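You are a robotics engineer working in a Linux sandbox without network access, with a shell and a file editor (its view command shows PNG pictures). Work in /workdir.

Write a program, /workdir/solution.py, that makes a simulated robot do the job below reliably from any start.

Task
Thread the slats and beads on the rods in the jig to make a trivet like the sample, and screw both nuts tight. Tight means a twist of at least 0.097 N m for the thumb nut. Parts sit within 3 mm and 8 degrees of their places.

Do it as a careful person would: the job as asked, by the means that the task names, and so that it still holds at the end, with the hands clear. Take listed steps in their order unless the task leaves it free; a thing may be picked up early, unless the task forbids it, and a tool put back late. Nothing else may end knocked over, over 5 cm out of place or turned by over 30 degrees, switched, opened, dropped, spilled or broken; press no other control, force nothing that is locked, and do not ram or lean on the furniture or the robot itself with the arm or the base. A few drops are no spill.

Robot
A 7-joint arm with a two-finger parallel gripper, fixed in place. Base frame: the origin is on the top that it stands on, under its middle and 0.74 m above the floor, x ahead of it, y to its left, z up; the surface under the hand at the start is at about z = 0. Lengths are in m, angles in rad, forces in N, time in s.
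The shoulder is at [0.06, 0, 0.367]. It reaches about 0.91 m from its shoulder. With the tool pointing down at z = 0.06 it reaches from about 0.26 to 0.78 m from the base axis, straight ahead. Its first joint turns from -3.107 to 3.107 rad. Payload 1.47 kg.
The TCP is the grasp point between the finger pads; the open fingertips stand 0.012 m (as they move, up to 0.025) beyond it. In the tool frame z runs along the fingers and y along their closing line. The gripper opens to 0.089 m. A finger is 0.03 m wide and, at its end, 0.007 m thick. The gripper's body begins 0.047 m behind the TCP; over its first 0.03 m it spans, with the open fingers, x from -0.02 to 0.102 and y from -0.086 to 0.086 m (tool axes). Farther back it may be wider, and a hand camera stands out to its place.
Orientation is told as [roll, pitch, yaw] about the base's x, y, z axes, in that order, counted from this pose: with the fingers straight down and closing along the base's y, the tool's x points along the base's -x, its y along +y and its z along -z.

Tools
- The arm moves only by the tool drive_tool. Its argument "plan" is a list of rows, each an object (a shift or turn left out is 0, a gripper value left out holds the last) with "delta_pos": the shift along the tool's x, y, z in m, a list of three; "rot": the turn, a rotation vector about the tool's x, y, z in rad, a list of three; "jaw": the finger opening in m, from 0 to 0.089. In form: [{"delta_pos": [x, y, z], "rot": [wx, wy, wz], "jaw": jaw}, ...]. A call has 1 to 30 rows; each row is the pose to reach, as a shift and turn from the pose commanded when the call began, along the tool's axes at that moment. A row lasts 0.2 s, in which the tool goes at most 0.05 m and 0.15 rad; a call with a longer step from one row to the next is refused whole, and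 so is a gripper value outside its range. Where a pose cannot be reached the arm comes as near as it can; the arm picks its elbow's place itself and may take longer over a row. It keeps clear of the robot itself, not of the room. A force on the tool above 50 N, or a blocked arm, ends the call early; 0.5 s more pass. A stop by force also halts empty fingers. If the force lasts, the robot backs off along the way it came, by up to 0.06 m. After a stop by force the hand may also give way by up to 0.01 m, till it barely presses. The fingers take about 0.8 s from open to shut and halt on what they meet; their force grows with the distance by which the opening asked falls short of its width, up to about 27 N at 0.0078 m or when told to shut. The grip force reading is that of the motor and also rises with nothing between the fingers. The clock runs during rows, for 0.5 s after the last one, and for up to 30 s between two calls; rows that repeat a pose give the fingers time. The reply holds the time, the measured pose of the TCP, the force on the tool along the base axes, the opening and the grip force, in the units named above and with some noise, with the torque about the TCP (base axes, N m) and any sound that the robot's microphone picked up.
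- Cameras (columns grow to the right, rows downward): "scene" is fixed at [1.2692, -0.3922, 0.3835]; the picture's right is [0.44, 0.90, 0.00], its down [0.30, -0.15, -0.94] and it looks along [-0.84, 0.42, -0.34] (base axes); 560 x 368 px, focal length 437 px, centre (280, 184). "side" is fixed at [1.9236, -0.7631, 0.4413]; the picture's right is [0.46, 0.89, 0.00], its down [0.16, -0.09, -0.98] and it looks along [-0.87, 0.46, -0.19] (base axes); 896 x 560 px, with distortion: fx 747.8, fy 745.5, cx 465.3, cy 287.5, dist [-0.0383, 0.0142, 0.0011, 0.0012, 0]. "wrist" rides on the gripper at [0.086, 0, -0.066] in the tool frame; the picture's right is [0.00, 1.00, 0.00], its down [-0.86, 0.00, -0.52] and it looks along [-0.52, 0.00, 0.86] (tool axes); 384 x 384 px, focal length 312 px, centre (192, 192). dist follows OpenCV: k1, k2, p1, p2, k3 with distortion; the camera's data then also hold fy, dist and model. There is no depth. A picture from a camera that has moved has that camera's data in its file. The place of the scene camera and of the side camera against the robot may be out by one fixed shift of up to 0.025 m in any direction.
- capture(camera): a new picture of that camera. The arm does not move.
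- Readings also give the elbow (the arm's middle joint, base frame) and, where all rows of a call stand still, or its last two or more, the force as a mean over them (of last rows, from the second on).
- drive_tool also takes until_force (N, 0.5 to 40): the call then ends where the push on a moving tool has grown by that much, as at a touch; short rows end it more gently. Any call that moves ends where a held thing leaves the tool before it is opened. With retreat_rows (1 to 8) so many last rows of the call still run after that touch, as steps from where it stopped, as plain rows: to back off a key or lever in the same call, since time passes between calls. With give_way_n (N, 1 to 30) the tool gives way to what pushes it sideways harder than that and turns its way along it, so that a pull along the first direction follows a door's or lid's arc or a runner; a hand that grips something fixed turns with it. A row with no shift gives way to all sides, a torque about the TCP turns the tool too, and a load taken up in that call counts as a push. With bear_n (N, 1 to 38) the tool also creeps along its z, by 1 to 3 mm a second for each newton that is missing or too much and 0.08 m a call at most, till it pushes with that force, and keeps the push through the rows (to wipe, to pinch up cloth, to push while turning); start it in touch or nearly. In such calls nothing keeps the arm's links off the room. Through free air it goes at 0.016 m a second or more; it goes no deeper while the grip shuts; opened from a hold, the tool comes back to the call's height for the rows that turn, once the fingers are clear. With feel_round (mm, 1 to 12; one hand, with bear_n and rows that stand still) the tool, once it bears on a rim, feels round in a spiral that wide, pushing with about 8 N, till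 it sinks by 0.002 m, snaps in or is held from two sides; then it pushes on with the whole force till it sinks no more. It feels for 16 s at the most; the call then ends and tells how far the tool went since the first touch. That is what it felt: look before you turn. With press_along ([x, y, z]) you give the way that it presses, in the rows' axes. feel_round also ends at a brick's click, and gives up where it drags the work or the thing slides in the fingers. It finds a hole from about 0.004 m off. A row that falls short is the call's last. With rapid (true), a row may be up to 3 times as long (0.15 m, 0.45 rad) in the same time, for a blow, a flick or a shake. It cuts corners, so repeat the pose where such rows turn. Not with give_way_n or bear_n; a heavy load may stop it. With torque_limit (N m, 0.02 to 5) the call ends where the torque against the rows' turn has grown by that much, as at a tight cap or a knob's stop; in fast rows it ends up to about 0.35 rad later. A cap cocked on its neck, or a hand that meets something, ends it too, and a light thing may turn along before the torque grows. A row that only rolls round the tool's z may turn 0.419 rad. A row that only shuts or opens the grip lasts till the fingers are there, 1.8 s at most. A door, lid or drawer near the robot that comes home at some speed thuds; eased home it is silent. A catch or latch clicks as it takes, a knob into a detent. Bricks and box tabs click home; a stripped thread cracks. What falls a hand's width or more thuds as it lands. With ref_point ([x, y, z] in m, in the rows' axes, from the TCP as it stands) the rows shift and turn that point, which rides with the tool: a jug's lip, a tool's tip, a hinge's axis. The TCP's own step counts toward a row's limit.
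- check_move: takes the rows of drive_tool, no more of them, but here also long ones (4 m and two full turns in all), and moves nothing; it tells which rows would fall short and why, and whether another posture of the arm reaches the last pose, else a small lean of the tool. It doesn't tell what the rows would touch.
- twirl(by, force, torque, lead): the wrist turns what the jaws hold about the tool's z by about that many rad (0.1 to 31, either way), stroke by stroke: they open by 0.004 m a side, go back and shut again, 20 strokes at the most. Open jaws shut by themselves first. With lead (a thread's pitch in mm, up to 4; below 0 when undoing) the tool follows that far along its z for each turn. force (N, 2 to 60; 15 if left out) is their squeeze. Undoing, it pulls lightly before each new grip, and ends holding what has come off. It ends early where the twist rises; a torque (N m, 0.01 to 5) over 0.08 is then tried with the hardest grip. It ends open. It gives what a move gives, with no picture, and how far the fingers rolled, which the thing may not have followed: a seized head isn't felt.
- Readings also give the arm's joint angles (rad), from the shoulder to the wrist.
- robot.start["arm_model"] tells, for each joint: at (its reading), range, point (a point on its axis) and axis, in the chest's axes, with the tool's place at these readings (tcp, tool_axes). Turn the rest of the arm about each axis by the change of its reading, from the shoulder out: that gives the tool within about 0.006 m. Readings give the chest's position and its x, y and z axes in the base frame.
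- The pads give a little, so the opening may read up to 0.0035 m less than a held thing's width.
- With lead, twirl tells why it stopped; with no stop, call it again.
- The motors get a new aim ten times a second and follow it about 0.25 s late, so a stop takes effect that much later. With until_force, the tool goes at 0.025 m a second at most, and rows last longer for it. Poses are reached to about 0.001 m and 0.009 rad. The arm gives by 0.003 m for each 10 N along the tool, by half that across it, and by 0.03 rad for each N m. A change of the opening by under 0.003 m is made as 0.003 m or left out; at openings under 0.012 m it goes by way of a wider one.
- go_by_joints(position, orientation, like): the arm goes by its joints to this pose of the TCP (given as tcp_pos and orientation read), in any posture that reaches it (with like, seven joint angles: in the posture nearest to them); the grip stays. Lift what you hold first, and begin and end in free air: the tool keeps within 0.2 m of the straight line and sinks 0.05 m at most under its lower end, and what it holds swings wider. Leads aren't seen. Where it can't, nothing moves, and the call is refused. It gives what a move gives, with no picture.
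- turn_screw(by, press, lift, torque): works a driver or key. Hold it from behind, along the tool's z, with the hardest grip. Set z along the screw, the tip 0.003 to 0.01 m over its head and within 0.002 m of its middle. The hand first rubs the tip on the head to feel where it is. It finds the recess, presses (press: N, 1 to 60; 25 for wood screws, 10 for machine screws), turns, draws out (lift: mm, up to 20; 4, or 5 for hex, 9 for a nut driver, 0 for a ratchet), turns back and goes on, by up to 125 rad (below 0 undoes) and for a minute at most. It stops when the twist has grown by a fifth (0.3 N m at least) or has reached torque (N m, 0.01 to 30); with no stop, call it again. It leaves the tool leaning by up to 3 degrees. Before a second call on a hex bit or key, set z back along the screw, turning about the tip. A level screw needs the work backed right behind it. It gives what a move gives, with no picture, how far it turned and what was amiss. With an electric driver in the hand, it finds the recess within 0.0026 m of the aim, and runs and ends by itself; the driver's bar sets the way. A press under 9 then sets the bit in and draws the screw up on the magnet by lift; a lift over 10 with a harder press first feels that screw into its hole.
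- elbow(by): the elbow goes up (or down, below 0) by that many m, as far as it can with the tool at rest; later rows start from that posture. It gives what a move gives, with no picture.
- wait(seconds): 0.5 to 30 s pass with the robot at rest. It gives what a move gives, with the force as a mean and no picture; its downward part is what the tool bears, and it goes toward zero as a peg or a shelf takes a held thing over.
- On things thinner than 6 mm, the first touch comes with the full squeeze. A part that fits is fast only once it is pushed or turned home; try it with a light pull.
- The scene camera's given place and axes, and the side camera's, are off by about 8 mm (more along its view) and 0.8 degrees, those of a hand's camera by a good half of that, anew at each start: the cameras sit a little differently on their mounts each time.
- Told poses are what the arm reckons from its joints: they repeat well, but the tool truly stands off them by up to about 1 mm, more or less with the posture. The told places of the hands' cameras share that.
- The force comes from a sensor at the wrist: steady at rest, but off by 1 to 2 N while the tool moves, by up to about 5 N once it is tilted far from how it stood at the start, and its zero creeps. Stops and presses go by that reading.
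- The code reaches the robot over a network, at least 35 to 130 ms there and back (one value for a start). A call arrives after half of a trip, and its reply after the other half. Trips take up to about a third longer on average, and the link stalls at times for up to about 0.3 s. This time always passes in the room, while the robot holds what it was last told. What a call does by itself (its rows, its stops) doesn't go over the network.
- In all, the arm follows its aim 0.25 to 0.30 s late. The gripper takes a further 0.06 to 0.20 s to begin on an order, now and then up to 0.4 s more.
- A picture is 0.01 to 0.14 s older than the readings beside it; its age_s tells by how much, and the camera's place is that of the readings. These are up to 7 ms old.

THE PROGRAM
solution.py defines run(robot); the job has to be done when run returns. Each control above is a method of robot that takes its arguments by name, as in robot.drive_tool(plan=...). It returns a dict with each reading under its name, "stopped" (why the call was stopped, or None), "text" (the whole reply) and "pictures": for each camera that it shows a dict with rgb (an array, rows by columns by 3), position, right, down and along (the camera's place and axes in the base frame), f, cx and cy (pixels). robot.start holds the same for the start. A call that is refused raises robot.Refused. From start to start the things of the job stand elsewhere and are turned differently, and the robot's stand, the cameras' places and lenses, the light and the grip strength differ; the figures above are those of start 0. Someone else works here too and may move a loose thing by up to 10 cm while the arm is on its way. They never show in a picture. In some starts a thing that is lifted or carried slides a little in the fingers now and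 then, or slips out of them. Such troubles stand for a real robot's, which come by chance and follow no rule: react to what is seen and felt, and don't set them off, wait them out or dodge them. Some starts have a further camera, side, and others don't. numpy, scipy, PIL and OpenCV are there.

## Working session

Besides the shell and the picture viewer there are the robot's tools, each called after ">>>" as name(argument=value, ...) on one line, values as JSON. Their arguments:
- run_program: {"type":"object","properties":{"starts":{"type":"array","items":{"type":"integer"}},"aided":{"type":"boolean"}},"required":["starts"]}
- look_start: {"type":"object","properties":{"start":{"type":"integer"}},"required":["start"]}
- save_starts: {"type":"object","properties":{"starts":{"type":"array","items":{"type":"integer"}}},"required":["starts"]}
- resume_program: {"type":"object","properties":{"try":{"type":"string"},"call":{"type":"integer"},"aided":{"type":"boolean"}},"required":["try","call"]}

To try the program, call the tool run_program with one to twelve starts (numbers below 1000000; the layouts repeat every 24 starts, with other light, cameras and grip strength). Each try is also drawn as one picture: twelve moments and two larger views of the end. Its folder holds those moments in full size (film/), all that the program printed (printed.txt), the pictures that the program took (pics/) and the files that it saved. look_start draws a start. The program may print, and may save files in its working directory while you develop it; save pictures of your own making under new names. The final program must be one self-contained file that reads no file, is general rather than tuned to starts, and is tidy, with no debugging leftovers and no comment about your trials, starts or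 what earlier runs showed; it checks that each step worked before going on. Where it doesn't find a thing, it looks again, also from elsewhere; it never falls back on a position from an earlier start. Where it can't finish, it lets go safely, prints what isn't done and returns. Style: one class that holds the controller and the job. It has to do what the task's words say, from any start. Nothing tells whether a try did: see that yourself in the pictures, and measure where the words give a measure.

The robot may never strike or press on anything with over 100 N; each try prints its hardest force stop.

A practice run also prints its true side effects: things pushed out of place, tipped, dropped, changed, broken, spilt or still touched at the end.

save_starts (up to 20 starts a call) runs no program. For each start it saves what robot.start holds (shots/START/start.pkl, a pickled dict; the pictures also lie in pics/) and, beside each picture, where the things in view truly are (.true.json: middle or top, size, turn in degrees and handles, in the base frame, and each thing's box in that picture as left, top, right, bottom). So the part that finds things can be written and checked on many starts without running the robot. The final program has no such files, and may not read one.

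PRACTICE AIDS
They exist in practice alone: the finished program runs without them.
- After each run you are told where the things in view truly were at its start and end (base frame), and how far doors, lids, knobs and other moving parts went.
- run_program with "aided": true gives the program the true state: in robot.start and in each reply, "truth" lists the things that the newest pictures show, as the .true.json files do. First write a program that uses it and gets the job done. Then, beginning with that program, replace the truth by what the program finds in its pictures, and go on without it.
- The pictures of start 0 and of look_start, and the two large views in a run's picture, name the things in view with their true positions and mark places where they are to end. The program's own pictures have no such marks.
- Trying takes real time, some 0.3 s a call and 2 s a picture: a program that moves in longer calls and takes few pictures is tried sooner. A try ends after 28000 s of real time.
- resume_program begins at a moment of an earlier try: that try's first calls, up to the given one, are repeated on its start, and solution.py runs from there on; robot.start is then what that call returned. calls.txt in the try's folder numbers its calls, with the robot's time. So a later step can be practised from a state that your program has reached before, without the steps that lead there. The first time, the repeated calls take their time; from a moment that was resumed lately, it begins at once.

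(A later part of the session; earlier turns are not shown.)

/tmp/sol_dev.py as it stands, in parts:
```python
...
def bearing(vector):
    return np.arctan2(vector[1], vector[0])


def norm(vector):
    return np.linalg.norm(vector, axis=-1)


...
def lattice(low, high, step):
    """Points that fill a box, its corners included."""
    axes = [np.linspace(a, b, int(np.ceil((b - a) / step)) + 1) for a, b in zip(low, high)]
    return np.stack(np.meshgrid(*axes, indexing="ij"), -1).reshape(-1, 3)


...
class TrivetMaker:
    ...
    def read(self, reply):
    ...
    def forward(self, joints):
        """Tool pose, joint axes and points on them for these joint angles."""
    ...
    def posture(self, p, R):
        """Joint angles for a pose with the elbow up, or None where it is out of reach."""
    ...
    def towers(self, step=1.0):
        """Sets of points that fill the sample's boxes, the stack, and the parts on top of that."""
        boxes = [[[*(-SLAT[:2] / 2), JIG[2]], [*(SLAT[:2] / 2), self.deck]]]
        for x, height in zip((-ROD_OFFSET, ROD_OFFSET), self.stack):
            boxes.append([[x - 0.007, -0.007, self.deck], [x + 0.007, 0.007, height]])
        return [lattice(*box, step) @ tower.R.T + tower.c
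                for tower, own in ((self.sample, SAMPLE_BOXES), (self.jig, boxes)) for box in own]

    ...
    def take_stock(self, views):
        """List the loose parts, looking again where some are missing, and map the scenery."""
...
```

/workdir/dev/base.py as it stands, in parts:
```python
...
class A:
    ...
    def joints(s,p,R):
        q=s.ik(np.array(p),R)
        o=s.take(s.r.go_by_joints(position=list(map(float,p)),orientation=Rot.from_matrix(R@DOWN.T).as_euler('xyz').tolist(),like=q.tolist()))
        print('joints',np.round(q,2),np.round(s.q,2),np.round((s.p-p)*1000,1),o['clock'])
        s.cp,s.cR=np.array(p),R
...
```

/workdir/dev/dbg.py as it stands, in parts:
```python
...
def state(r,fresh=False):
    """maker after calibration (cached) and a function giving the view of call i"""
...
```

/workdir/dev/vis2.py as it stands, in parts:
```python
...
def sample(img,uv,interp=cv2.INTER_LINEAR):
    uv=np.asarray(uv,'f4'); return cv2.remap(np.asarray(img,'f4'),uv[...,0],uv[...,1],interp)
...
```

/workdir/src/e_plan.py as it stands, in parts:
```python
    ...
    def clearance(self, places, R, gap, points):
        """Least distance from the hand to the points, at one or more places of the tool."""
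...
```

>>> run_program(starts=[148,152,160,153,165,167], aided=true)

```text
start 148: the program ran to its end; ended at 1053 s after 696 calls; force stops 0; side effects: none; picture: runs/032_start148/film.png
truly, at the start (base frame, m): black bead middle [0.333, -0.237, 0.006], turned 61.0 degrees; black bead middle [0.539, -0.139, 0.006], turned 107.0 degrees; pale slat middle [0.668, -0.166, 0.013], turned -9.0 degrees; black bead middle [0.496, -0.186, 0.006], turned 9.0 degrees; black bead middle [0.164, -0.06, 0.006], turned 12.0 degrees; dark slat middle [0.584, -0.28, 0.008], turned -177.0 degrees; black bead middle [0.368, 0.042, 0.006], turned 173.0 degrees; black bead middle [0.402, -0.132, 0.006], turned 174.0 degrees; pale slat middle [0.778, -0.047, 0.018], turned 12.0 degrees; black bead middle [0.18, -0.103, 0.006], turned -109.0 degrees; black bead middle [0.436, -0.174, 0.006], turned 92.0 degrees; dark slat middle [0.577, 0.076, 0.008], turned 146.0 degrees; black bead middle [0.14, -0.181, 0.006], turned 77.0 degrees; black bead middle [0.271, 0.062, 0.006], turned 136.0 degrees; pale slat middle [0.729, 0.101, 0.008], turned 74.0 degrees; thumb nut middle [0.26, -0.113, 0.021], turned -176.0 degrees
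truly, at the end (base frame, m): black bead middle [0.577, -0.072, 0.061], turned 104.0 degrees; black bead middle [0.578, -0.072, 0.143], turned -113.0 degrees; pale slat middle [0.529, -0.072, 0.047], turned 0.0 degrees; black bead middle [0.578, -0.072, 0.033], turned 53.0 degrees; black bead middle [0.578, -0.072, 0.088], turned 6.0 degrees; dark slat middle [0.53, -0.072, 0.129], turned 180.0 degrees; black bead middle [0.481, -0.071, 0.061], turned 165.0 degrees; black bead middle [0.482, -0.072, 0.143], turned 129.0 degrees; pale slat middle [0.53, -0.071, 0.102], turned 0.0 degrees; black bead middle [0.481, -0.072, 0.115], turned -79.0 degrees; black bead middle [0.482, -0.072, 0.033], turned 98.0 degrees; dark slat middle [0.529, -0.072, 0.074], turned -180.0 degrees; black bead middle [0.577, -0.072, 0.115], turned 147.0 degrees; black bead middle [0.482, -0.071, 0.088], turned 127.0 degrees; pale slat middle [0.53, -0.072, 0.157], turned 0.0 degrees; thumb nut middle [0.26, -0.113, 0.021], turned -176.0 degrees
A bead part could not be taken from where it was seen.
stack done, searches 2

start 152: the program ran to its end; ended at 953 s after 625 calls; force stops 2, the hardest at 66 N; side effects: none; picture: runs/032_start152/film.png
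truly, at the start (base frame, m): black bead middle [0.128, -0.412, 0.006], turned 45.0 degrees; black bead middle [0.479, -0.309, 0.006], turned 23.0 degrees; pale slat middle [0.477, -0.648, 0.018], turned 157.0 degrees; black bead middle [0.367, -0.272, 0.006], turned -130.0 degrees; black bead middle [0.092, -0.278, 0.018], turned 73.0 degrees; dark slat middle [0.331, -0.552, 0.008], turned -104.0 degrees; black bead middle [0.308, -0.442, 0.006], turned 27.0 degrees; black bead middle [0.058, -0.234, 0.018], turned -3.0 degrees; pale slat middle [0.567, -0.279, 0.008], turned 105.0 degrees; black bead middle [0.088, -0.184, 0.018], turned 129.0 degrees; black bead middle [0.288, -0.469, 0.006], turned -114.0 degrees; dark slat middle [0.477, -0.458, 0.008], turned 44.0 degrees; black bead middle [0.243, -0.3, 0.006], turned -103.0 degrees; black bead middle [0.412, -0.229, 0.006], turned -161.0 degrees; pale slat middle [0.645, -0.546, 0.017], turned -157.0 degrees; thumb nut middle [0.51, -0.354, 0.009], turned 80.0 degrees
truly, at the end (base frame, m): black bead middle [0.325, -0.356, 0.088], turned 46.0 degrees; black bead middle [0.325, -0.356, 0.061], turned 50.0 degrees; pale slat middle [0.359, -0.389, 0.047], turned 135.0 degrees; black bead middle [0.326, -0.356, 0.033], turned -128.0 degrees; black bead middle [0.393, -0.424, 0.088], turned 117.0 degrees; dark slat middle [0.359, -0.39, 0.129], turned -45.0 degrees; black bead middle [0.393, -0.424, 0.143], turned 22.0 degrees; black bead middle [0.325, -0.356, 0.115], turned 39.0 degrees; pale slat middle [0.359, -0.39, 0.102], turned 135.0 degrees; black bead middle [0.393, -0.423, 0.115], turned 158.0 degrees; black bead middle [0.393, -0.424, 0.033], turned -101.0 degrees; dark slat middle [0.359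, -0.389, 0.074], turned 135.0 degrees; black bead middle [0.325, -0.355, 0.143], turned -9.0 degrees; black bead middle [0.393, -0.424, 0.061], turned -153.0 degrees; pale slat middle [0.359, -0.39, 0.157], turned 135.0 degrees; thumb nut middle [0.51, -0.354, 0.009], turned 80.0 degrees
A bead part could not be taken from where it was seen.
stack done, searches 1

start 160: the program ran to its end; ended at 1793 s after 1227 calls; force stops 2, the hardest at 56 N; side effects: tv slat4 is still touched; picture: runs/032_start160/film.png
truly, at the start (base frame, m): black bead middle [0.207, 0.102, 0.006], turned 138.0 degrees; black bead middle [0.643, 0.358, 0.006], turned -169.0 degrees; pale slat middle [0.376, 0.732, 0.008], turned 34.0 degrees; black bead middle [0.249, 0.372, 0.006], turned 13.0 degrees; black bead middle [0.261, 0.429, 0.006], turned 22.0 degrees; dark slat middle [0.696, 0.455, 0.008], turned -56.0 degrees; black bead middle [0.389, 0.085, 0.006], turned 163.0 degrees; black bead middle [0.198, 0.202, 0.018], turned 99.0 degrees; pale slat middle [0.551, 0.408, 0.008], turned 38.0 degrees; black bead middle [0.203, 0.392, 0.006], turned -155.0 degrees; black bead middle [0.37, 0.264, 0.006], turned 178.0 degrees; dark slat middle [0.457, 0.649, 0.008], turned -95.0 degrees; black bead middle [0.597, 0.321, 0.006], turned -78.0 degrees; black bead middle [0.146, 0.245, 0.006], turned -121.0 degrees; pale slat middle [0.31, 0.573, 0.008], turned -8.0 degrees; thumb nut middle [0.461, 0.248, 0.009], turned -92.0 degrees
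truly, at the end (base frame, m): black bead middle [0.201, 0.665, 0.007], turned -28.0 degrees; black bead middle [0.459, 0.43, 0.061], turned -161.0 degrees; pale slat middle [0.374, 0.737, 0.008], turned 26.0 degrees; black bead middle [0.406, 0.51, 0.006], turned -138.0 degrees; black bead middle [0.392, 0.361, 0.033], turned 6.0 degrees; dark slat middle [0.252, 0.662, 0.008], turned -159.0 degrees; black bead middle [0.379, 0.427, 0.007], turned 131.0 degrees; black bead middle [0.392, 0.361, 0.088], turned 107.0 degrees; pale slat middle [0.425, 0.395, 0.047], turned 45.0 degrees; black bead middle [0.392, 0.362, 0.061], turned 180.0 degrees; black bead middle [0.421, 0.366, 0.029], turned -177.0 degrees; dark slat middle [0.425, 0.395, 0.074], turned -135.0 degrees; black bead middle [0.46, 0.43, 0.033], turned -94.0 degrees; black bead middle [0.459, 0.429, 0.088], turned -76.0 degrees; pale slat middle [0.416, 0.409, 0.126], turned 26.0 degrees; thumb nut middle [0.461, 0.248, 0.009], turned -92.0 degrees
A bead part could not be taken from where it was seen.
A dark part could not be taken from where it was seen.
A bead part could not be taken from where it was seen.
A bead part could not be taken from where it was seen.
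A bead part did not get to its place on the stack.
A bead part could not be taken from where it was seen.
A bead part could not be taken from where it was seen.
A bead part could not be taken from where it was seen.
A bead part could not be taken from where it was seen.
A bead part could not be taken from where it was seen.
A bead part could not be taken from where it was seen.
A bead part could not be taken from where it was seen.
EXC RuntimeError: too many steps have gone wrong

start 153: the program ran to its end; ended at 1240 s after 843 calls; force stops 2, the hardest at 53 N; side effects: none; picture: runs/032_start153/film.png
truly, at the start (base frame, m): black bead middle [0.416, 0.133, 0.006], turned 139.0 degrees; black bead middle [0.61, 0.095, 0.006], turned -176.0 degrees; pale slat middle [0.835, -0.186, 0.013], turned 17.0 degrees; black bead middle [0.499, -0.132, 0.006], turned -136.0 degrees; black bead middle [0.382, -0.187, 0.006], turned -168.0 degrees; dark slat middle [0.564, -0.085, 0.008], turned 179.0 degrees; black bead middle [0.532, 0.092, 0.006], turned 165.0 degrees; black bead middle [0.255, -0.138, 0.007], turned 89.0 degrees; pale slat middle [0.862, -0.051, 0.018], turned -158.0 degrees; black bead middle [0.239, -0.083, 0.006], turned 108.0 degrees; black bead middle [0.571, -0.142, 0.006], turned 180.0 degrees; dark slat middle [0.821, 0.056, 0.016], turned 21.0 degrees; black bead middle [0.323, 0.11, 0.006], turned 25.0 degrees; black bead middle [0.482, 0.131, 0.006], turned -18.0 degrees; pale slat middle [0.753, 0.209, 0.008], turned -164.0 degrees; thumb nut middle [0.408, -0.097, 0.021], turned -122.0 degrees
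truly, at the end (base frame, m): black bead middle [0.532, -0.023, 0.088], turned 150.0 degrees; black bead middle [0.531, -0.022, 0.033], turned -150.0 degrees; pale slat middle [0.58, -0.022, 0.102], turned 0.0 degrees; black bead middle [0.628, -0.022, 0.061], turned -116.0 degrees; black bead middle [0.628, -0.022, 0.088], turned -124.0 degrees; dark slat middle [0.58, -0.022, 0.074], turned -180.0 degrees; black bead middle [0.627, -0.022, 0.143], turned 113.0 degrees; black bead middle [0.531, -0.022, 0.143], turned 53.0 degrees; pale slat middle [0.58, -0.022, 0.047], turned -180.0 degrees; black bead middle [0.627, -0.022, 0.115], turned 115.0 degrees; black bead middle [0.628, -0.022, 0.033], turned -122.0 degrees; dark slat middle [0.579, -0.022, 0.129], turned 0.0 degrees; black bead middle [0.532, -0.022, 0.115], turned 2.0 degrees; black bead middle [0.532, -0.023, 0.061], turned -2.0 degrees; pale slat middle [0.58, -0.023, 0.157], turned 180.0 degrees; thumb nut middle [0.408, -0.097, 0.021], turned -122.0 degrees
A bead part could not be taken from where it was seen.
A bead part could not be taken from where it was seen.
A bead part did not get to its place on the stack.
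stack done, searches 4

start 165: the program ran to its end; ended at 981 s after 653 calls; force stops 2, the hardest at 59 N; side effects: none; picture: runs/032_start165/film.png
truly, at the start (base frame, m): black bead middle [0.287, -0.296, 0.006], turned 146.0 degrees; black bead middle [0.11, -0.501, 0.006], turned -49.0 degrees; pale slat middle [0.213, -0.52, 0.008], turned 85.0 degrees; black bead middle [0.187, -0.42, 0.006], turned -72.0 degrees; black bead middle [0.283, -0.244, 0.006], turned -98.0 degrees; dark slat middle [0.357, -0.51, 0.008], turned -144.0 degrees; black bead middle [0.347, -0.33, 0.006], turned -26.0 degrees; black bead middle [0.15, -0.058, 0.006], turned 5.0 degrees; pale slat middle [0.428, -0.274, 0.008], turned 21.0 degrees; black bead middle [0.127, -0.324, 0.018], turned -97.0 degrees; black bead middle [0.201, -0.087, 0.006], turned -125.0 degrees; dark slat middle [0.36, -0.673, 0.013], turned 152.0 degrees; black bead middle [0.058, -0.303, 0.018], turned 116.0 degrees; black bead middle [0.358, -0.236, 0.006], turned 95.0 degrees; pale slat middle [0.51, -0.427, 0.008], turned -45.0 degrees; thumb nut middle [0.148, -0.47, 0.009], turned -152.0 degrees
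truly, at the end (base frame, m): black bead middle [0.323, -0.424, 0.143], turned 113.0 degrees; black bead middle [0.322, -0.424, 0.088], turned -18.0 degrees; pale slat middle [0.288, -0.39, 0.047], turned 135.0 degrees; black bead middle [0.255, -0.357, 0.033], turned -35.0 degrees; black bead middle [0.322, -0.424, 0.033], turned -125.0 degrees; dark slat middle [0.288, -0.39, 0.074], turned -45.0 degrees; black bead middle [0.254, -0.356, 0.143], turned -31.0 degrees; black bead middle [0.322, -0.424, 0.115], turned -33.0 degrees; pale slat middle [0.289, -0.39, 0.157], turned -45.0 degrees; black bead middle [0.254, -0.356, 0.061], turned -67.0 degrees; black bead middle [0.254, -0.356, 0.115], turned -142.0 degrees; dark slat middle [0.288, -0.39, 0.129], turned 135.0 degrees; black bead middle [0.254, -0.356, 0.088], turned 150.0 degrees; black bead middle [0.322, -0.424, 0.061], turned 56.0 degrees; pale slat middle [0.288, -0.39, 0.102], turned -45.0 degrees; thumb nut middle [0.148, -0.47, 0.009], turned -152.0 degrees
A bead part could not be taken from where it was seen.
A pale part has slipped out of the fingers.
A pale part did not get to its place on the stack.
stack done, searches 2

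start 167: the program ran to its end; ended at 1813 s after 1232 calls; force stops 2, the hardest at 68 N; side effects: none; picture: runs/032_start167/film.png
truly, at the start (base frame, m): black bead middle [0.515, -0.157, 0.006], turned 100.0 degrees; black bead middle [0.282, -0.178, 0.006], turned -89.0 degrees; pale slat middle [0.795, -0.109, 0.015], turned -54.0 degrees; black bead middle [0.53, -0.091, 0.006], turned -161.0 degrees; black bead middle [0.573, 0.13, 0.006], turned -78.0 degrees; dark slat middle [0.677, -0.082, 0.008], turned 65.0 degrees; black bead middle [0.242, 0.205, 0.006], turned 87.0 degrees; black bead middle [0.188, 0.133, 0.006], turned 1.0 degrees; pale slat middle [0.868, 0.007, 0.017], turned 173.0 degrees; black bead middle [0.478, 0.183, 0.006], turned -139.0 degrees; black bead middle [0.407, 0.216, 0.006], turned -59.0 degrees; dark slat middle [0.585, 0.271, 0.008], turned 162.0 degrees; black bead middle [0.518, 0.124, 0.006], turned -165.0 degrees; black bead middle [0.147, 0.001, 0.006], turned 21.0 degrees; pale slat middle [0.765, 0.149, 0.008], turned -159.0 degrees; thumb nut middle [0.515, 0.201, 0.009], turned 98.0 degrees
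truly, at the end (base frame, m): black bead middle [0.577, 0.028, 0.061], turned 117.0 degrees; black bead middle [0.578, 0.027, 0.088], turned -61.0 degrees; pale slat middle [0.53, 0.028, 0.102], turned 0.0 degrees; black bead middle [0.482, 0.028, 0.033], turned -143.0 degrees; black bead middle [0.578, 0.028, 0.143], turned 172.0 degrees; dark slat middle [0.53, 0.027, 0.074], turned 0.0 degrees; black bead middle [0.482, 0.028, 0.115], turned 66.0 degrees; black bead middle [0.578, 0.028, 0.115], turned -22.0 degrees; pale slat middle [0.53, 0.028, 0.157], turned -180.0 degrees; black bead middle [0.578, 0.029, 0.033], turned -124.0 degrees; black bead middle [0.482, 0.027, 0.088], turned -62.0 degrees; dark slat middle [0.53, 0.028, 0.129], turned -180.0 degrees; black bead middle [0.482, 0.027, 0.061], turned 31.0 degrees; black bead middle [0.482, 0.028, 0.143], turned 14.0 degrees; pale slat middle [0.53, 0.028, 0.047], turned -180.0 degrees; thumb nut middle [0.515, 0.201, 0.009], turned 98.0 degrees
A bead part could not be taken from where it was seen.
A bead part could not be taken from where it was seen.
A bead part could not be taken from where it was seen.
A bead part has slipped out of the fingers.
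A bead part did not get to its place on the stack.
A bead part could not be taken from where it was seen.
A bead part could not be taken from where it was seen.
stack done, searches 11
```

```bash
cd /workdir; cp /tmp/final_v2.py solution.py; for s in 148 152 153 165 167; do echo "=== $s"; grep -nE "PARKED|drive stopped|pick\(.*False|drag|TEXT" runs/032_start$s/notes.txt | grep -v "too\? .*thud" | grep -vE "sound|heard" | cut -c1-210 | head -14; done
```

```text
=== 148
26:PARKED [ 75.09 -23.59  29.5 ]
31:PARKED [74.9  23.28 29.7 ]
92:    #299 drive stopped at [ 220.2 -260.2   31.1] aim [ 220.13 -260.21   25.3 ] F [0.9 0.1 0.3] stopped in row 17: the force on the tool changed by as much as was asked; the commanded po
98:    #319 drive stopped at [ 386.7 -265.8   31.2] aim [ 386.74 -265.48   25.3 ] F [ 0.4  0.1 -0.1] stopped in row 17: the force on the tool changed by as much as was asked; the commanded po
103: #336 pick(bead[ 378.4 -258.8    6.3] y0 t0 m0.87 h1.62 v0) -> False gap 28.1 held None 
146:    #476 drive stopped at [ 282.3 -263.9   29.3] aim [ 282.7  -263.19   23.3 ] F [ 0.8  0.2 -0.8] stopped in row 17: the force on the tool changed by as much as was asked; the commanded po
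168:    #543 drive stopped at [ 588.9 -203.1   32.6] aim [ 588.6  -203.37   27.9 ] F [ 0.9 -0.1  0.1] stopped in row 18: the force on the tool changed by as much as was asked; the commanded po
176:    #572 drive stopped at [607.8  40.4  32.5] aim [608.17  40.55  27.5 ] F [ 1.3  0.  -0.1] stopped in row 17: the force on the tool changed by as much as was asked; the commanded po
198:    #639 drive stopped at [594.6  83.5  27.9] aim [594.14  83.75  21.94] F [ 0.7  0.3 -0.3] stopped in row 17: the force on the tool changed by as much as was asked; the commanded po
=== 152
24:    #74 TEXT stopped in row 7: the force on the tool passed its limit at 50 N (the readings are from after the stop); the commanded pose is now the measured one
25:    #74 drive stopped at [ 360.4 -425.   128.3] aim [ 359.5  -423.69   81.5 ] F [-0.5  0.9  3.5] stopped in row 7: the force on the tool passed its limit at 50 N (the readings are from af
26:    #75 TEXT stopped in row 3: the force on the tool passed its limit at 66 N (the readings are from after the stop); the commanded pose is now the measured one
27:    #75 drive stopped at [ 373.  -439.9  127.9] aim [ 359.5  -423.69   61.5 ] F [0.  1.2 5. ] stopped in row 3: the force on the tool passed its limit at 66 N (the readings are from af
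28:    #76 drive stopped at [ 372.1 -440.6  128.2] aim [ 373.  -439.9  117.9] F [-0.3  0.4  2.8] stopped in row 3: the force on the tool changed by as much as was asked; the commanded pos
29:PARKED [ 47.21 -25.93 106.37]
32:#87 pick(bead[ 374.2 -442.3  106.4] y144 t6 m0.78 h1.39 v0) -> False gap 28.4 held None 
57:PARKED [75.31 23.86 29.7 ]
78:    #206 drive stopped at [ 221.6 -462.5   29.9] aim [ 220.82 -462.37   23.9 ] F [ 0.4 -0.1  0.6] stopped in row 17: the force on the tool changed by as much as was asked; the commanded po
140:    #400 drive stopped at [  -0.4 -304.4   31.5] aim [  -0.81 -304.32   26.  ] F [-0.2 -0.3  0.1] stopped in row 17: the force on the tool changed by as much as was asked; the commanded po
170:    #495 drive stopped at [ 427.7 -285.2   32.7] aim [ 427.18 -285.58   27.7 ] F [ 0.2 -0.4  0.6] stopped in row 17: the force on the tool changed by as much as was asked; the commanded po
178:    #520 drive stopped at [ 243.8 -449.    32.6] aim [ 243.47 -448.17   27.6 ] F [-0.2 -0.4  0.4] stopped in row 18: the force on the tool changed by as much as was asked; the commanded po
202:    #597 drive stopped at [ 220.  -460.2   26.6] aim [ 220.13 -460.38   21.58] F [-0.1 -0.3  0.6] stopped in row 17: the force on the tool changed by as much as was asked; the commanded po
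=== 153
24:    #72 drive stopped at [654.4 -40.7  57.3] aim [653.8  -40.23  51.5 ] F [1.5 0.5 1.4] stopped in row 5: the force on the tool changed by as much as was asked; the commanded pos
25:PARKED [ 75.48 -18.63  35.3 ]
32:    #98 drive stopped at [ 588.8 -202.9   32.8] aim [ 588.01 -203.02   27.8 ] F [-0.1  0.   1.1] stopped in row 18: the force on the tool changed by as much as was asked; the commanded po
38:    #117 TEXT stopped in row 7: the force on the tool passed its limit at 50 N (the readings are from after the stop); the commanded pose is now the measured one
39:    #117 drive stopped at [505.    1.4 128.5] aim [504.93   0.09  81.5 ] F [-2.6  0.3  4.9] stopped in row 7: the force on the tool passed its limit at 50 N (the readings are from af
40:    #118 TEXT stopped in row 2: the force on the tool passed its limit at 53 N (the readings are from after the stop); the commanded pose is now the measured one
41:    #118 drive stopped at [507.3   1.7 126.8] aim [504.93   0.09  61.5 ] F [-2.6  0.3  2.9] stopped in row 2: the force on the tool passed its limit at 53 N (the readings are from af
42:    #119 drive stopped at [507.2   1.5 126.7] aim [507.3   1.7 116.8] F [-0.3  0.4  1. ] stopped in row 2: the force on the tool changed by as much as was asked; the commanded pos
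43:PARKED [-71.38  23.87 104.73]
46: #130 pick(bead[508.4   1.1 104.7] y167 t4 m0.74 h1.31 v0) -> False gap 27.6 held None 
70: #176 pick(bead[513.6   1.   32.8] y0 t0 m0.85 h1.12 v2) -> False gap 28.0 held None [8s]
110:    #268 TEXT the wrist leant on something, up to 47 N
111:    #268 TEXT hardest press of base, trunk or arm so far: 47 N
112:    #268 drive stopped at [651.7 147.3  41.1] aim [641.28 145.68  26.7 ] F [ 0.   0.4 -0.5] None
=== 165
24:    #78 TEXT stopped in row 7: the force on the tool passed its limit at 50 N (the readings are from after the stop); the commanded pose is now the measured one
25:    #78 drive stopped at [ 217.2 -354.7  128.2] aim [ 217.59 -354.48   82.  ] F [-2.5  2.2  4.5] stopped in row 7: the force on the tool passed its limit at 50 N (the readings are from af
26:    #79 TEXT stopped in row 2: the force on the tool passed its limit at 59 N (the readings are from after the stop); the commanded pose is now the measured one
27:    #79 drive stopped at [ 216.8 -358.3  126.3] aim [ 217.59 -354.48   62.  ] F [-0.8  0.5  0.1] stopped in row 2: the force on the tool passed its limit at 59 N (the readings are from af
28:    #80 drive stopped at [ 216.8 -358.5  126.3] aim [ 216.8 -358.3  116.3] F [-0.6  0.5  0.5] stopped in row 1: the force on the tool changed by as much as was asked; the commanded pos
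29:PARKED [-71.47 -27.96 103.83]
32:#91 pick(bead[ 217.9 -359.   103.8] y156 t3 m0.83 h1.61 v0) -> False gap 28.1 held None 
55:PARKED [-23.65  22.94  29.8 ]
133:    #381 drive stopped at [   0.2 -359.3   30.7] aim [   0.07 -359.6    25.  ] F [0.4 0.3 0.1] stopped in row 17: the force on the tool changed by as much as was asked; the commanded po
148:    #426 drive stopped at [  -1.3 -363.3   31.8] aim [  -0.61 -363.66   26.1 ] F [0.5 0.4 0.3] stopped in row 18: the force on the tool changed by as much as was asked; the commanded po
162:    #473 drive stopped at [ 541.2 -360.4   32.6] aim [ 541.17 -360.88   22.94] F [-0.1  0.1  0.5] stopped in row 15: the force on the tool changed by as much as was asked; the commanded po
176:    #512 drive stopped at [ 101.3 -428.7   32.8] aim [ 100.79 -428.93   28.1 ] F [ 0.   0.2 -0.2] stopped in row 18: the force on the tool changed by as much as was asked; the commanded po
182:    #528 drive stopped at [  39.6 -408.7   33.1] aim [  39.64 -408.43   28.4 ] F [ 0.1  0.3 -0.1] stopped in row 18: the force on the tool changed by as much as was asked; the commanded po
204:    #595 TEXT stopped in row 4: the held thing left the tool; the commanded pose is now the measured one
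=== 167
24:    #67 TEXT stopped in row 7: the force on the tool passed its limit at 50 N (the readings are from after the stop); the commanded pose is now the measured one
25:    #67 drive stopped at [556.3   8.7 128.5] aim [553.7    7.56  81.4 ] F [-1.3 -0.2  3.7] stopped in row 7: the force on the tool passed its limit at 50 N (the readings are from af
26:    #68 TEXT stopped in row 3: the force on the tool passed its limit at 68 N (the readings are from after the stop); the commanded pose is now the measured one
27:    #68 drive stopped at [575.8  10.4 127.7] aim [553.7    7.56  61.4 ] F [-0.7  0.1  4.9] stopped in row 3: the force on the tool passed its limit at 68 N (the readings are from af
28:    #69 drive stopped at [575.8   9.4 127.7] aim [575.8  10.4 117.7] F [-0.8  0.1  3.1] stopped in row 3: the force on the tool changed by as much as was asked; the commanded pos
29:PARKED [ 48.36 -18.13 105.95]
32:#80 pick(bead[578.3  10.  106. ] y-164 t6 m0.81 h1.39 v0) -> False gap 28.5 held None 
53:#114 pick(bead[620.4 -57.1   6.9] y-13 t90 m0.90 h0.43 v4) -> False gap 27.9 held None 
76:    #157 drive stopped at [506.7  49.3  53.8] aim [506.42  49.07  51.3 ] F [0.6 0.5 0.4] stopped in row 6: the force on the tool changed by as much as was asked; the commanded pos
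77:PARKED [-23.72  21.61  32.  ]
85:    #185 drive stopped at [ 568.1 -136.5   32.8] aim [ 567.72 -136.7    20.37] F [-0.6  0.1 -0.2] stopped in row 14: the force on the tool changed by as much as was asked; the commanded po
125:    #315 drive stopped at [630.6 173.4  28.3] aim [630.35 173.14  22.5 ] F [-0.6 -0.5  0.6] stopped in row 18: the force on the tool changed by as much as was asked; the commanded po
198:    #517 drive stopped at [554.7 -95.6  29.5] aim [553.69 -95.49  23.25] F [-0.1 -0.3  0.2] stopped in row 17: the force on the tool changed by as much as was asked; the commanded po
220:    #582 drive stopped at [323.1 162.6  29.4] aim [323.54 162.23  23.5 ] F [-0.1 -0.6  0.3] stopped in row 17: the force on the tool changed by as much as was asked; the commanded po
```

```bash
cd /workdir; grep -vE "^      |check_held|seen_seated.*True|start_on_rods.*True" runs/032_start160/notes.txt | cut -c1-200 | head -70
```

```text
#46 measure_jig([13], [6]) -> None mount [-6.   1.3  4.8 -0.8  1.2  2.3] rods [391.  361.2   0. ] [459.3 429.    0. ] 
#46 take_stock([17]) -> None 
 #46 grip_for(bead[369.4 264.6   6.3] y0 t0 m0.93 h1.48 v12) -> pose[369. 265.  28.] tilt 0 gap 28 cost 0.0 room 14.7 sq True  
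 #56 measure(bead[369.9 265.3   6.3] y0 t0 m0.83 h1.39 v12, [3]) -> True TRUE black bead [370. 264.   6.] y178 t0 
 #56 grip_for(bead[369.9 265.3   6.3] y0 t0 m0.83 h1.39 v12) -> pose[370. 265.  28.] tilt 0 gap 28 cost 0.0 room 13.9 sq True  
#60 pick(bead[369.9 265.3   6.3] y0 t0 m0.83 h1.39 v12) -> True gap 14.5 held bead[-0.1  0.  22.4] y45 t0 m0.83 h1.39 v12 
PARKED [-23.28 -22.94  30.1 ]
 #66 grip_for(bead[247.9 372.6   6.3] y0 t0 m0.93 h1.07 v11) -> pose[248. 373.  28.] tilt 0 gap 28 cost 0.0 room 17.9 sq True  
 #76 measure(bead[248.1 373.    6.3] y0 t0 m0.80 h1.52 v11, [3]) -> True TRUE black bead [249. 372.   6.] y13 t0 
 #76 grip_for(bead[248.1 373.    6.3] y0 t0 m0.80 h1.52 v11) -> pose[248. 373.  28.] tilt 0 gap 28 cost 0.0 room 17.8 sq True  
#80 pick(bead[248.1 373.    6.3] y0 t0 m0.80 h1.52 v11) -> True gap 14.5 held bead[-0.7  0.  21.7] y0 t0 m0.80 h1.52 v11 
    #83 TEXT stopped in row 7: the force on the tool passed its limit at 50 N (the readings are from after the stop); the commanded pose is now the measured one
    #83 drive stopped at [355.4 360.8 128.6] aim [355.62 359.64  81.2 ] F [-1.1 -1.2  2.5] stopped in row 7: the force on the tool passed its limit at 50 N (the readings are from af
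    #84 TEXT stopped in row 2: the force on the tool passed its limit at 56 N (the readings are from after the stop); the commanded pose is now the measured one
    #84 drive stopped at [356.6 364.2 126.5] aim [355.62 359.64  61.2 ] F [-1.6 -1.7  4. ] stopped in row 2: the force on the tool passed its limit at 56 N (the readings are from af
    #85 drive stopped at [356.8 364.2 126.4] aim [356.6 364.2 116.5] F [ 0.  -0.8  2.1] stopped in row 2: the force on the tool changed by as much as was asked; the commanded pos
PARKED [-69.38  25.84 104.71]
  #86 grip_for(bead[357.7 364.5 104.7] y-150 t4 m0.80 h1.52 v0) -> pose[358. 365. 129.] tilt 0 gap 28 cost 1.0 room 4.8 sq True  
  #96 measure(bead[357.7 364.5 104.7] y-150 t4 m0.80 h1.52 v0, [3]) -> False  
 #96 pick(bead[357.7 364.5 104.7] y-150 t4 m0.80 h1.52 v0) -> False gap 28.4 held None 
 #122 take_stock([10]) -> None 
  #122 grip_for(bead[260.2 429.1   6.3] y0 t0 m0.94 h0.91 v6) -> pose[260. 429.  28.] tilt 0 gap 28 cost 0.0 room 20.0 sq True  
  #131 measure(bead[260.6 429.6   6.3] y0 t0 m0.79 h1.54 v6, [3]) -> True TRUE black bead [261. 429.   6.] y22 t0 
  #131 grip_for(bead[260.6 429.6   6.3] y0 t0 m0.79 h1.54 v6) -> pose[261. 430.  28.] tilt 0 gap 28 cost 0.0 room 20.0 sq True  
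 #135 pick(bead[260.6 429.6   6.3] y0 t0 m0.79 h1.54 v6) -> True gap 14.5 held bead[-0.3  0.  22.2] y90 t0 m0.79 h1.54 v6 
#146 add(bead, [0]) -> None  
  #146 grip_for(bead[595.8 321.6   6.3] y0 t0 m0.97 h0.47 v3) -> pose[596. 322.  28.] tilt 0 gap 28 cost 0.0 room 20.0 sq True  
  #155 measure(bead[596.5 322.2   6.3] y0 t0 m0.81 h1.45 v3, [3]) -> True TRUE black bead [597. 321.   6.] y-78 t0 
  #155 grip_for(bead[596.5 322.2   6.3] y0 t0 m0.81 h1.45 v3) -> pose[597. 322.  28.] tilt 0 gap 28 cost 0.0 room 20.0 sq True  
 #159 pick(bead[596.5 322.2   6.3] y0 t0 m0.81 h1.45 v3) -> True gap 13.6 held bead[ 0.1  0.  21.6] y124 t0 m0.81 h1.45 v3 
    #166 TEXT heard: thud
#170 add(bead, [1]) -> None  
  #170 grip_for(pale[549.9 408.8   7.5] y39 t0 m0.75 h1.29 v6) -> pose[550. 409.  28.] tilt 0 gap 30 cost 0.0 room 12.9 sq True  
  #180 measure(pale[550.5 409.1   7.5] y39 t0 m0.92 h1.37 v6, [3]) -> True TRUE pale slat [551. 408.   8.] y38 t0 
  #180 grip_for(pale[550.5 409.1   7.5] y39 t0 m0.92 h1.37 v6) -> pose[550. 409.  28.] tilt 0 gap 30 cost 0.0 room 13.0 sq True  
 #184 pick(pale[550.5 409.1   7.5] y39 t0 m0.92 h1.37 v6) -> True gap 16.0 held pale[ 0.   0.  21.1] y0 t0 m0.92 h1.37 v6 
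#195 add(pale, [0, 1]) -> None  
  #195 grip_for(bead[202.3 392.2   6.3] y0 t0 m0.96 h0.79 v7) -> pose[202. 392.  28.] tilt 0 gap 28 cost 0.0 room 9.5 sq True  
  #202 measure(bead[202.6 392.9   6.3] y0 t0 m0.81 h1.41 v7, [namespace(p=array([0.23964729, 0.378382) -> True TRUE black bead [203. 392.   6.] y-155 t0 
  #202 grip_for(bead[202.6 392.9   6.3] y0 t0 m0.81 h1.41 v7) -> pose[203. 393.  28.] tilt 0 gap 28 cost 0.0 room 9.5 sq True  
 #206 pick(bead[202.6 392.9   6.3] y0 t0 m0.81 h1.41 v7) -> True gap 14.5 held bead[-0.2  0.  22.1] y-135 t0 m0.81 h1.41 v7 
#217 add(bead, [0]) -> None  
  #217 grip_for(bead[642.5 357.8   6.3] y0 t0 m0.98 h0.64 v4) -> pose[643. 358.  28.] tilt 0 gap 28 cost 0.0 room 20.0 sq True  
  #226 measure(bead[643.3 358.5   6.3] y0 t0 m0.81 h1.49 v4, [3]) -> True TRUE black bead [643. 358.   6.] y-169 t0 
  #226 grip_for(bead[643.3 358.5   6.3] y0 t0 m0.81 h1.49 v4) -> pose[643. 358.  28.] tilt 0 gap 28 cost 0.0 room 20.0 sq True  
 #230 pick(bead[643.3 358.5   6.3] y0 t0 m0.81 h1.49 v4) -> True gap 14.5 held bead[-0.3  0.  22.3] y0 t0 m0.81 h1.49 v4 
#241 add(bead, [1]) -> None  
  #241 grip_for(dark[456.  648.9   7.5] y85 t0 m0.86 h1.11 v4) -> pose[456. 651.  29.] tilt 14 gap 30 cost 4.4 room 20.0 sq False  
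  #251 measure(dark[456.4 649.7   7.5] y85 t0 m0.84 h1.26 v4, [3]) -> True TRUE dark slat [457. 649.   8.] y-95 t0 
  #251 grip_for(dark[456.4 649.7   7.5] y85 t0 m0.84 h1.26 v4) -> pose[456. 651.  29.] tilt 14 gap 30 cost 4.4 room 20.0 sq False  
 #257 pick(dark[456.4 649.7   7.5] y85 t0 m0.84 h1.26 v4) -> True gap 16.0 held dark[-6.8  0.  21.2] y0 t14 m0.84 h1.26 v4 
    #259 carry True [301.65 500.13  59.7 ] [ 1.68  0.77 -0.5   1.97  0.3   0.41  0.96]
    #260 drive stopped at [301.7 500.1  29.7] aim [301.65 500.13  23.7 ] F [ 0.6 -0.4  1.3] stopped in row 18: the force on the tool changed by as much as was asked; the commanded po
 #262 put_down() -> None  
  #262 grip_for(dark[300.1 499.9   7.6] y5 t0 m0.84 h1.26 v0) -> pose[300. 500.  29.] tilt 0 gap 30 cost 0.5 room 20.0 sq True  
  #272 measure(dark[300.  500.4   7.5] y5 t0 m0.86 h1.38 v0, [3]) -> True TRUE dark slat [300. 500.   8.] y-175 t0 
  #272 grip_for(dark[300.  500.4   7.5] y5 t0 m0.86 h1.38 v0) -> pose[300. 500.  28.] tilt 0 gap 30 cost 0.5 room 20.0 sq True  
 #276 pick(dark[300.  500.4   7.5] y5 t0 m0.86 h1.38 v0) -> True gap 16.0 held dark[ 0.4  0.  21.1] y0 t0 m0.86 h1.38 v0 
#287 add(dark, [0, 1]) -> None  
  #287 grip_for(bead[197.3 202.3  18.3] y0 t0 m0.94 h1.03 v8) -> pose[197. 202.  43.] tilt 0 gap 28 cost 0.3 room 6.5 sq True  
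  #296 measure(bead[197.8 202.9  18.3] y0 t0 m0.84 h1.20 v8, [3]) -> True TRUE black bead [198. 202.  18.] y99 t0 
  #296 grip_for(bead[197.8 202.9  18.3] y0 t0 m0.84 h1.20 v8) -> pose[198. 203.  43.] tilt 0 gap 28 cost 0.3 room 6.5 sq True  
 #300 pick(bead[197.8 202.9  18.3] y0 t0 m0.84 h1.20 v8) -> True gap 13.6 held bead[ 0.4  0.  25.3] y180 t0 m0.84 h1.20 v8 
#311 add(bead, [0]) -> None  
  #311 grip_for(bead[145.7 245.4   6.3] y0 t0 m0.92 h1.08 v7) -> pose[150. 247.  31.] tilt 30 gap 28 cost 10.1 room 5.2 sq False  
  #321 measure(bead[146.7 246.1   6.3] y0 t0 m0.85 h1.18 v7, [3]) -> True TRUE black bead [146. 245.   6.] y-121 t0 
  #321 grip_for(bead[146.7 246.1   6.3] y0 t0 m0.85 h1.18 v7) -> pose[155. 248.  31.] tilt 20 gap 28 cost 9.6 room 4.8 sq False  
  #330 measure(bead[146.8 245.9   6.3] y0 t0 m0.87 h1.28 v7, [3]) -> True TRUE black bead [146. 245.   6.] y-121 t0 
  #330 grip_for(bead[146.8 245.9   6.3] y0 t0 m0.87 h1.28 v7) -> pose[155. 247.  31.] tilt 20 gap 28 cost 9.6 room 4.8 sq False  
 #334 pick(bead[146.8 245.9   6.3] y0 t0 m0.87 h1.28 v7) -> True gap 14.5 held bead[ 0.1  0.  26.3] y180 t20 m0.87 h1.28 v7 
```

```bash
cd /workdir; sed -n 103,116p runs/032_start153/notes.txt | cut -c1-200; echo; grep -l "leant" runs/*/notes.txt; echo ==== 160; grep -vE "^      |check_held|seen_seated.*True|start_on_rods.*True|swing|carry True" runs/032_start160/notes.txt | sed -n 71,150p | grep -E "False|None|TEXT|stopped" | cut -c1-190 | head -40
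```

```text
 #252 seen_seated(bead, [627.9 -22.1   0. ], 0.0265) -> True  
#252 add(bead, [1]) -> None  
  #252 grip_for(pale[862.2 -51.3  17.5] y22 t0 m0.85 h1.59 v4) -> pose[844. -59.  43.] tilt 28 gap 30 cost 7.7 room 4.8 sq False  
  #262 measure(pale[862.7 -51.5  17.5] y22 t0 m0.86 h1.74 v4, [3]) -> True TRUE pale slat [862. -51.  18.] y-158 t0 
  #262 grip_for(pale[862.7 -51.5  17.5] y22 t0 m0.86 h1.74 v4) -> pose[844. -59.  43.] tilt 28 gap 30 cost 7.7 room 5.1 sq False  
 #266 pick(pale[862.7 -51.5  17.5] y22 t0 m0.86 h1.74 v4) -> True gap 16.0 held pale[ 5.8  0.  31.4] y0 t27 m0.86 h1.74 v4 
    #267 carry True [641.28 145.68  62.7 ] [ 0.83  0.85 -0.49  2.    0.4   0.02  0.45]
    #268 TEXT the wrist leant on something, up to 47 N
    #268 TEXT hardest press of base, trunk or arm so far: 47 N
    #268 drive stopped at [651.7 147.3  41.1] aim [641.28 145.68  26.7 ] F [ 0.   0.4 -0.5] None
    #269 TEXT the wrist leant on something, up to 49 N
    #269 TEXT hardest press of base, trunk or arm so far: 49 N
    #270 TEXT the wrist leant on something, up to 48 N
    #270 TEXT hardest press of base, trunk or arm so far: 49 N

runs/018_start23/notes.txt
runs/032_start153/notes.txt
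==== 160
 #339 put_down() -> None  
#364 add(bead, [1]) -> None  
#392 add(pale, [0, 1]) -> None  
#416 add(bead, [0]) -> None  
  #416 grip_for(bead[206.4 101.9   6.3] y0 t0 m0.96 h1.05 v6) -> pose[210. 104.  30.] tilt 10 gap 28 cost 5.4 room 13.5 sq False  
  #425 grip_for(bead[207.1 102.8   6.3] y0 t0 m0.83 h1.32 v6) -> pose[211. 105.  30.] tilt 10 gap 28 cost 5.4 room 14.1 sq False  
    #431 drive stopped at [444.6 142.2  29. ] aim [444.25 141.56  23.4 ] F [-0.3  0.   0.4] stopped in row 17: the force on the tool changed by as much as was asked; the commanded po
 #433 put_down() -> None  
#458 add(bead, [1]) -> None  
  #458 grip_for(dark[694.1 455.4   7.5] y124 t0 m0.83 h0.95 v3) -> pose[687. 451.  32.] tilt 18 gap 28 cost 19.9 room 4.2 sq False  
  #468 grip_for(dark[694.9 455.6   7.5] y124 t0 m0.79 h1.61 v3) -> pose[688. 451.  32.] tilt 18 gap 28 cost 19.4 room 4.9 sq False  
 #473 pick(dark[694.9 455.6   7.5] y124 t0 m0.79 h1.61 v3) -> False gap 28.1 held None 
 #495 take_stock([10]) -> None 
  #495 grip_for(dark[691.3 453.1   7.5] y124 t90 m0.85 h0.02 v3) -> pose[709. 416.  32.] tilt 14 gap 32 cost 9.8 room 20.0 sq False  
  #504 grip_for(dark[691.8 452.9   7.5] y124 t90 m0.65 h0.02 v3) -> pose[697. 435.  32.] tilt 14 gap 32 cost 9.5 room 3.9 sq False  
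  #513 grip_for(dark[691.9 452.8   7.5] y124 t90 m0.61 h0.03 v3) -> pose[697. 434.  32.] tilt 14 gap 32 cost 9.2 room 4.1 sq False  
    #520 drive stopped at [545.7 330.1  33.4] aim [544.79 329.66  28.64] F [-0.7 -0.3  0.8] stopped in row 18: the force on the tool changed by as much as was asked; the commanded po
 #522 put_down() -> None  
    #541 drive stopped at [572.  322.7  27.3] aim [571.82 322.18  21.82] F [-0.5 -0.6  0.5] stopped in row 18: the force on the tool changed by as much as was asked; the commanded po
 #543 put_down() -> None  
 #565 take_stock([10]) -> None 
#589 add(dark, [0, 1]) -> None  [11s]
  #589 grip_for(bead[423.1 361.8  28.3] y0 t0 m0.92 h0.97 v3) -> pose[435. 350.  53.] tilt 60 gap 28 cost 21.6 room 2.3 sq False  
  #594 grip_for(bead[424.  361.8  34.8] y0 t0 m0.98 h0.38 v3) -> pose[436. 350.  59.] tilt 60 gap 28 cost 19.6 room 2.8 sq False  
 #599 pick(bead[424.  361.8  34.8] y0 t0 m0.98 h0.38 v3) -> False gap 28.1 held None [10s]
 #621 take_stock([10]) -> None 
  #621 grip_for(bead[356.9 363.3  28.3] y0 t0 m0.84 h1.10 v2) -> pose[350. 369.  56.] tilt 20 gap 28 cost 9.9 room 4.7 sq False  
  #628 grip_for(bead[356.5 364.1  28.3] y0 t0 m0.62 h1.53 v2) -> pose[350. 369.  56.] tilt 20 gap 28 cost 9.8 room 4.9 sq False  
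    #635 drive stopped at [284.5 429.5  33. ] aim [284.31 428.1   28.  ] F [-0.9 -0.7  0.1] stopped in row 18: the force on the tool changed by as much as was asked; the commanded po
 #637 put_down() -> None  
#665 add(bead, [0]) -> None  [17s]
  #665 grip_for(bead[420.  366.4  28.3] y0 t0 m0.78 h1.06 v2) -> pose[435. 358.  53.] tilt 60 gap 21 cost 38.7 room -0.2 sq False  
  #671 grip_for(bead[420.6 366.5  34. ] y0 t0 m0.97 h0.41 v2) -> pose[435. 358.  59.] tilt 60 gap 21 cost 36.9 room 0.1 sq False  
    #673 drive stopped at [437.4 358.6  83.8] aim [435.36 358.15  78.66] F [ 1.  -1.2  0.8] stopped in row 1: the force on the tool changed by as much as was asked; the commanded pos
 #676 pick(bead[420.6 366.5  34. ] y0 t0 m0.97 h0.41 v2) -> False gap 20.7 held None [9s]
    #677 TEXT heard: thud
 #698 take_stock([10]) -> None 
```

```bash
cd /workdir; grep -B4 -A2 "leant" runs/018_start23/notes.txt | cut -c1-170 | head -12; cat > dev/t_wr.py <<'E'
from dbg import *
m,view=state('032_start153')
vs=[view(i) for i in m.caps[:17]]
m.take_stock(vs)
print('sample',m.sample.c,np.degrees(bearing(m.sample.R[:,0])),'jig',m.jig.c)
for i in (266,267,268):
    o=m.log[i][2]; m.read(o); print(i,m.log[i][0],m.p*1000,m.joints,'heading %.2f pitch %.2f'%(bearing(m.R[:,0]),np.arcsin(m.R[2,0])),'planned',m.posture(m.p,m.R))
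    for name,q in (('real',m.joints),('plan',m.posture(m.p,m.R))):
        _,_,ax,links=m.forward(q)
        S=np.vstack(m.towers(0.008)[:2])
        fore=np.vstack([np.linspace(links[5], links[3], 8)[:4] + side * ax[5] for side in (-0.04, 0.04)])
        print('  ',name,'links4-6',(links[3:]*1000).round().tolist(),'d(sample) fore %.0f'%(norm(S[:,None]-fore).min()*1000),'per link',(norm(S[:,None]-links[3:]).min(0)*1000).round(),'hand %.0f'%(m.clearance(m.p,m.R,0.034,S)*1000))
E
cd dev; python3 t_wr.py; cd ..; sed -n 266,270p runs/032_start153/calls.txt; ls runs/032_start153/film
```

```text
  #360 grip_for(pale[ 794.8 -109.    14.3] y126 t10 m0.84 h1.44 v4) -> pose[ 807. -120.   35.] tilt 31 gap 30 cost 7.4 room 5.0 sq False  
  #369 measure(pale[ 794.9 -108.9   15.1] y126 t10 m0.89 h1.83 v4, [3]) -> True TRUE pale slat [ 795. -109.   15.] y-54 t9 
  #369 grip_for(pale[ 794.9 -108.9   15.1] y126 t10 m0.89 h1.83 v4) -> pose[ 807. -121.   35.] tilt 31 gap 30 cost 7.4 room 5.1 sq False  
 #373 pick(pale[ 794.9 -108.9   15.1] y126 t10 m0.89 h1.83 v4) -> True gap 16.0 held pale[-25.1   0.    9.6] y180 t35 m0.89 h1.83 v4 
    #377 TEXT the forearm leant on something, up to 38 N
    #377 TEXT hardest press of base, trunk or arm so far: 37 N
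    #377 drive stopped at [675.3 143.4  29.6] aim [674.73 143.44  23.66] F [ 0.1 -0.8  0.7] stopped in row 17: the force on the tool changed by as much as was asked; the 
--
    #764 TEXT hardest press of base, trunk or arm so far: 37 N
    #766 TEXT hardest press of base, trunk or arm so far: 37 N
    REFUSED go_by_joints it found no way there; nothing moved
    #769 TEXT hardest press of base, trunk or arm so far: 37 N
sample [0.39 0.22 0.  ] 174.21710246712112 jig [ 0.58 -0.02  0.  ]
266 drive_tool [844.7 -59.1  42.7] [-0.15  1.36  0.09  0.85  0.29  0.54 -0.76] heading 0.39 pitch 0.48 planned [-0.11  1.35  0.    0.85  0.43  0.55 -0.82]
   real links4-6 [[355.0, -41.0, 378.0], [675.0, -71.0, 238.0], [675.0, -71.0, 238.0], [781.0, -85.0, 177.0]] d(sample) fore 257 per link [302. 343. 343. 424.] hand 20
   plan links4-6 [[356.0, -32.0, 379.0], [676.0, -67.0, 238.0], [676.0, -67.0, 238.0], [781.0, -85.0, 176.0]] d(sample) fore 254 per link [294. 340. 340. 423.] hand 20
267 drive_tool [641.6 145.8  62.4] [ 0.83  0.85 -0.49  2.    0.4   0.02  0.45] heading -0.29 pitch 0.48 planned [ 0.23  0.74  0.    1.89 -1.23  0.25  1.7 ]
   real links4-6 [[247.0, 169.0, 525.0], [465.0, 166.0, 250.0], [465.0, 166.0, 250.0], [576.0, 167.0, 195.0]] d(sample) fore 31 per link [324.  51.  51. 114.] hand 20
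   plan links4-6 [[291.0, 53.0, 548.0], [519.0, 105.0, 286.0], [519.0, 105.0, 286.0], [575.0, 166.0, 195.0]] d(sample) fore 107 per link [374. 131. 131. 114.] hand 20
268 drive_tool [651.7 147.3  41.1] [ 0.78  0.92 -0.45  1.95  0.41 -0.03  0.45] heading -0.31 pitch 0.50 planned [ 0.22  0.82  0.    1.82 -1.35  0.23  1.81]
   real links4-6 [[262.0, 169.0, 506.0], [471.0, 165.0, 224.0], [471.0, 165.0, 224.0], [583.0, 166.0, 172.0]] d(sample) fore 6 per link [303.  38.  38. 121.] hand 20
   plan links4-6 [[304.0, 54.0, 529.0], [531.0, 104.0, 265.0], [531.0, 104.0, 265.0], [583.0, 167.0, 173.0]] d(sample) fore 106 per link [356. 128. 128. 121.] hand 20
266 363.2 s drive_tool
267 369.9 s drive_tool
268 374.1 s drive_tool
269 375.3 s drive_tool
270 378.2 s drive_tool
00_0s.png
01_35s.png
02_90s.png
03_133s.png
04_207s.png
05_285s.png
06_444s.png
07_613s.png
08_759s.png
09_888s.png
10_1096s.png
11_1240s.png
```

```bash
cd /workdir; cat > dev/t_wr2.py <<'E'
from dbg import *
import glob,re,sys,io,contextlib
from multiprocessing import Pool
def one(r):
    try:
        with contextlib.redirect_stdout(io.StringIO()): m,view=state(r)
    except Exception as e: return '%s ERR %r'%(r,e)
    S=np.vstack(m.towers(0.012)[:2]); S=S[S[:,2]>0.1]
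    J=lattice([-.076,0,.1],[.076,0,.17],0.02)@m.jig.R.T+m.jig.c
    out=[]
    for i,l in enumerate(m.log):
        if 'joint angles' not in l[2]: continue
        m.read(l[2]); _,_,ax,links=m.forward(m.joints)
        fore=np.vstack([np.linspace(links[5], links[3], 8)[:4] + side * ax[5] for side in (-0.04, 0.04)])
        for nm,P in (('S',S),('J',J)):
            d=norm(P[:,None]-fore).min()
            if d<0.055: out.append((d,nm,i,m.joints[2],m.joints[5],m.gap,np.degrees(np.arccos(-m.R[2,2]*.999999))))
    out.sort(); keep=[]
    for o in out:
        if all(abs(o[2]-k[2])>12 for k in keep): keep.append(o)
    return r+' '+' | '.join('%s d%.0f #%d j3 %.2f j6 %.2f gap %.0f tilt %.0f'%(o[1],o[0]*1000,o[2],o[3],o[4],o[5]*1000,o[6]) for o in keep[:3]) if keep else ''
rs=[p.split('/')[-2] for t in sys.argv[1:] for p in sorted(glob.glob('/workdir/runs/%s_*/rec.pkl'%t))]
with Pool(4) as P:
    res=P.map(one,rs,1)
print(len(rs),'runs'); print('\n'.join(x for x in res if x))
E
nproc; cd dev; time timeout 560 python3 t_wr2.py 022 023 029 032
```

```text
2
30 runs
022_start40 S d52 #545 j3 -0.40 j6 0.28 gap 16 tilt 21
022_start52 J d48 #536 j3 0.25 j6 1.14 gap 15 tilt 52
022_start54 S d37 #206 j3 0.30 j6 -0.40 gap 21 tilt 28
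023_start67 S d44 #248 j3 0.56 j6 -1.22 gap 18 tilt 60
029_start134 S d47 #499 j3 -0.12 j6 0.06 gap 16 tilt 21
032_start153 S d6 #269 j3 -0.44 j6 -0.04 gap 20 tilt 29 | S d41 #572 j3 -0.56 j6 0.37 gap 16 tilt 21 | S d43 #458 j3 -0.59 j6 0.39 gap 16 tilt 21
real	0m46.969s
user	1m30.466s
sys	0m1.254s
```

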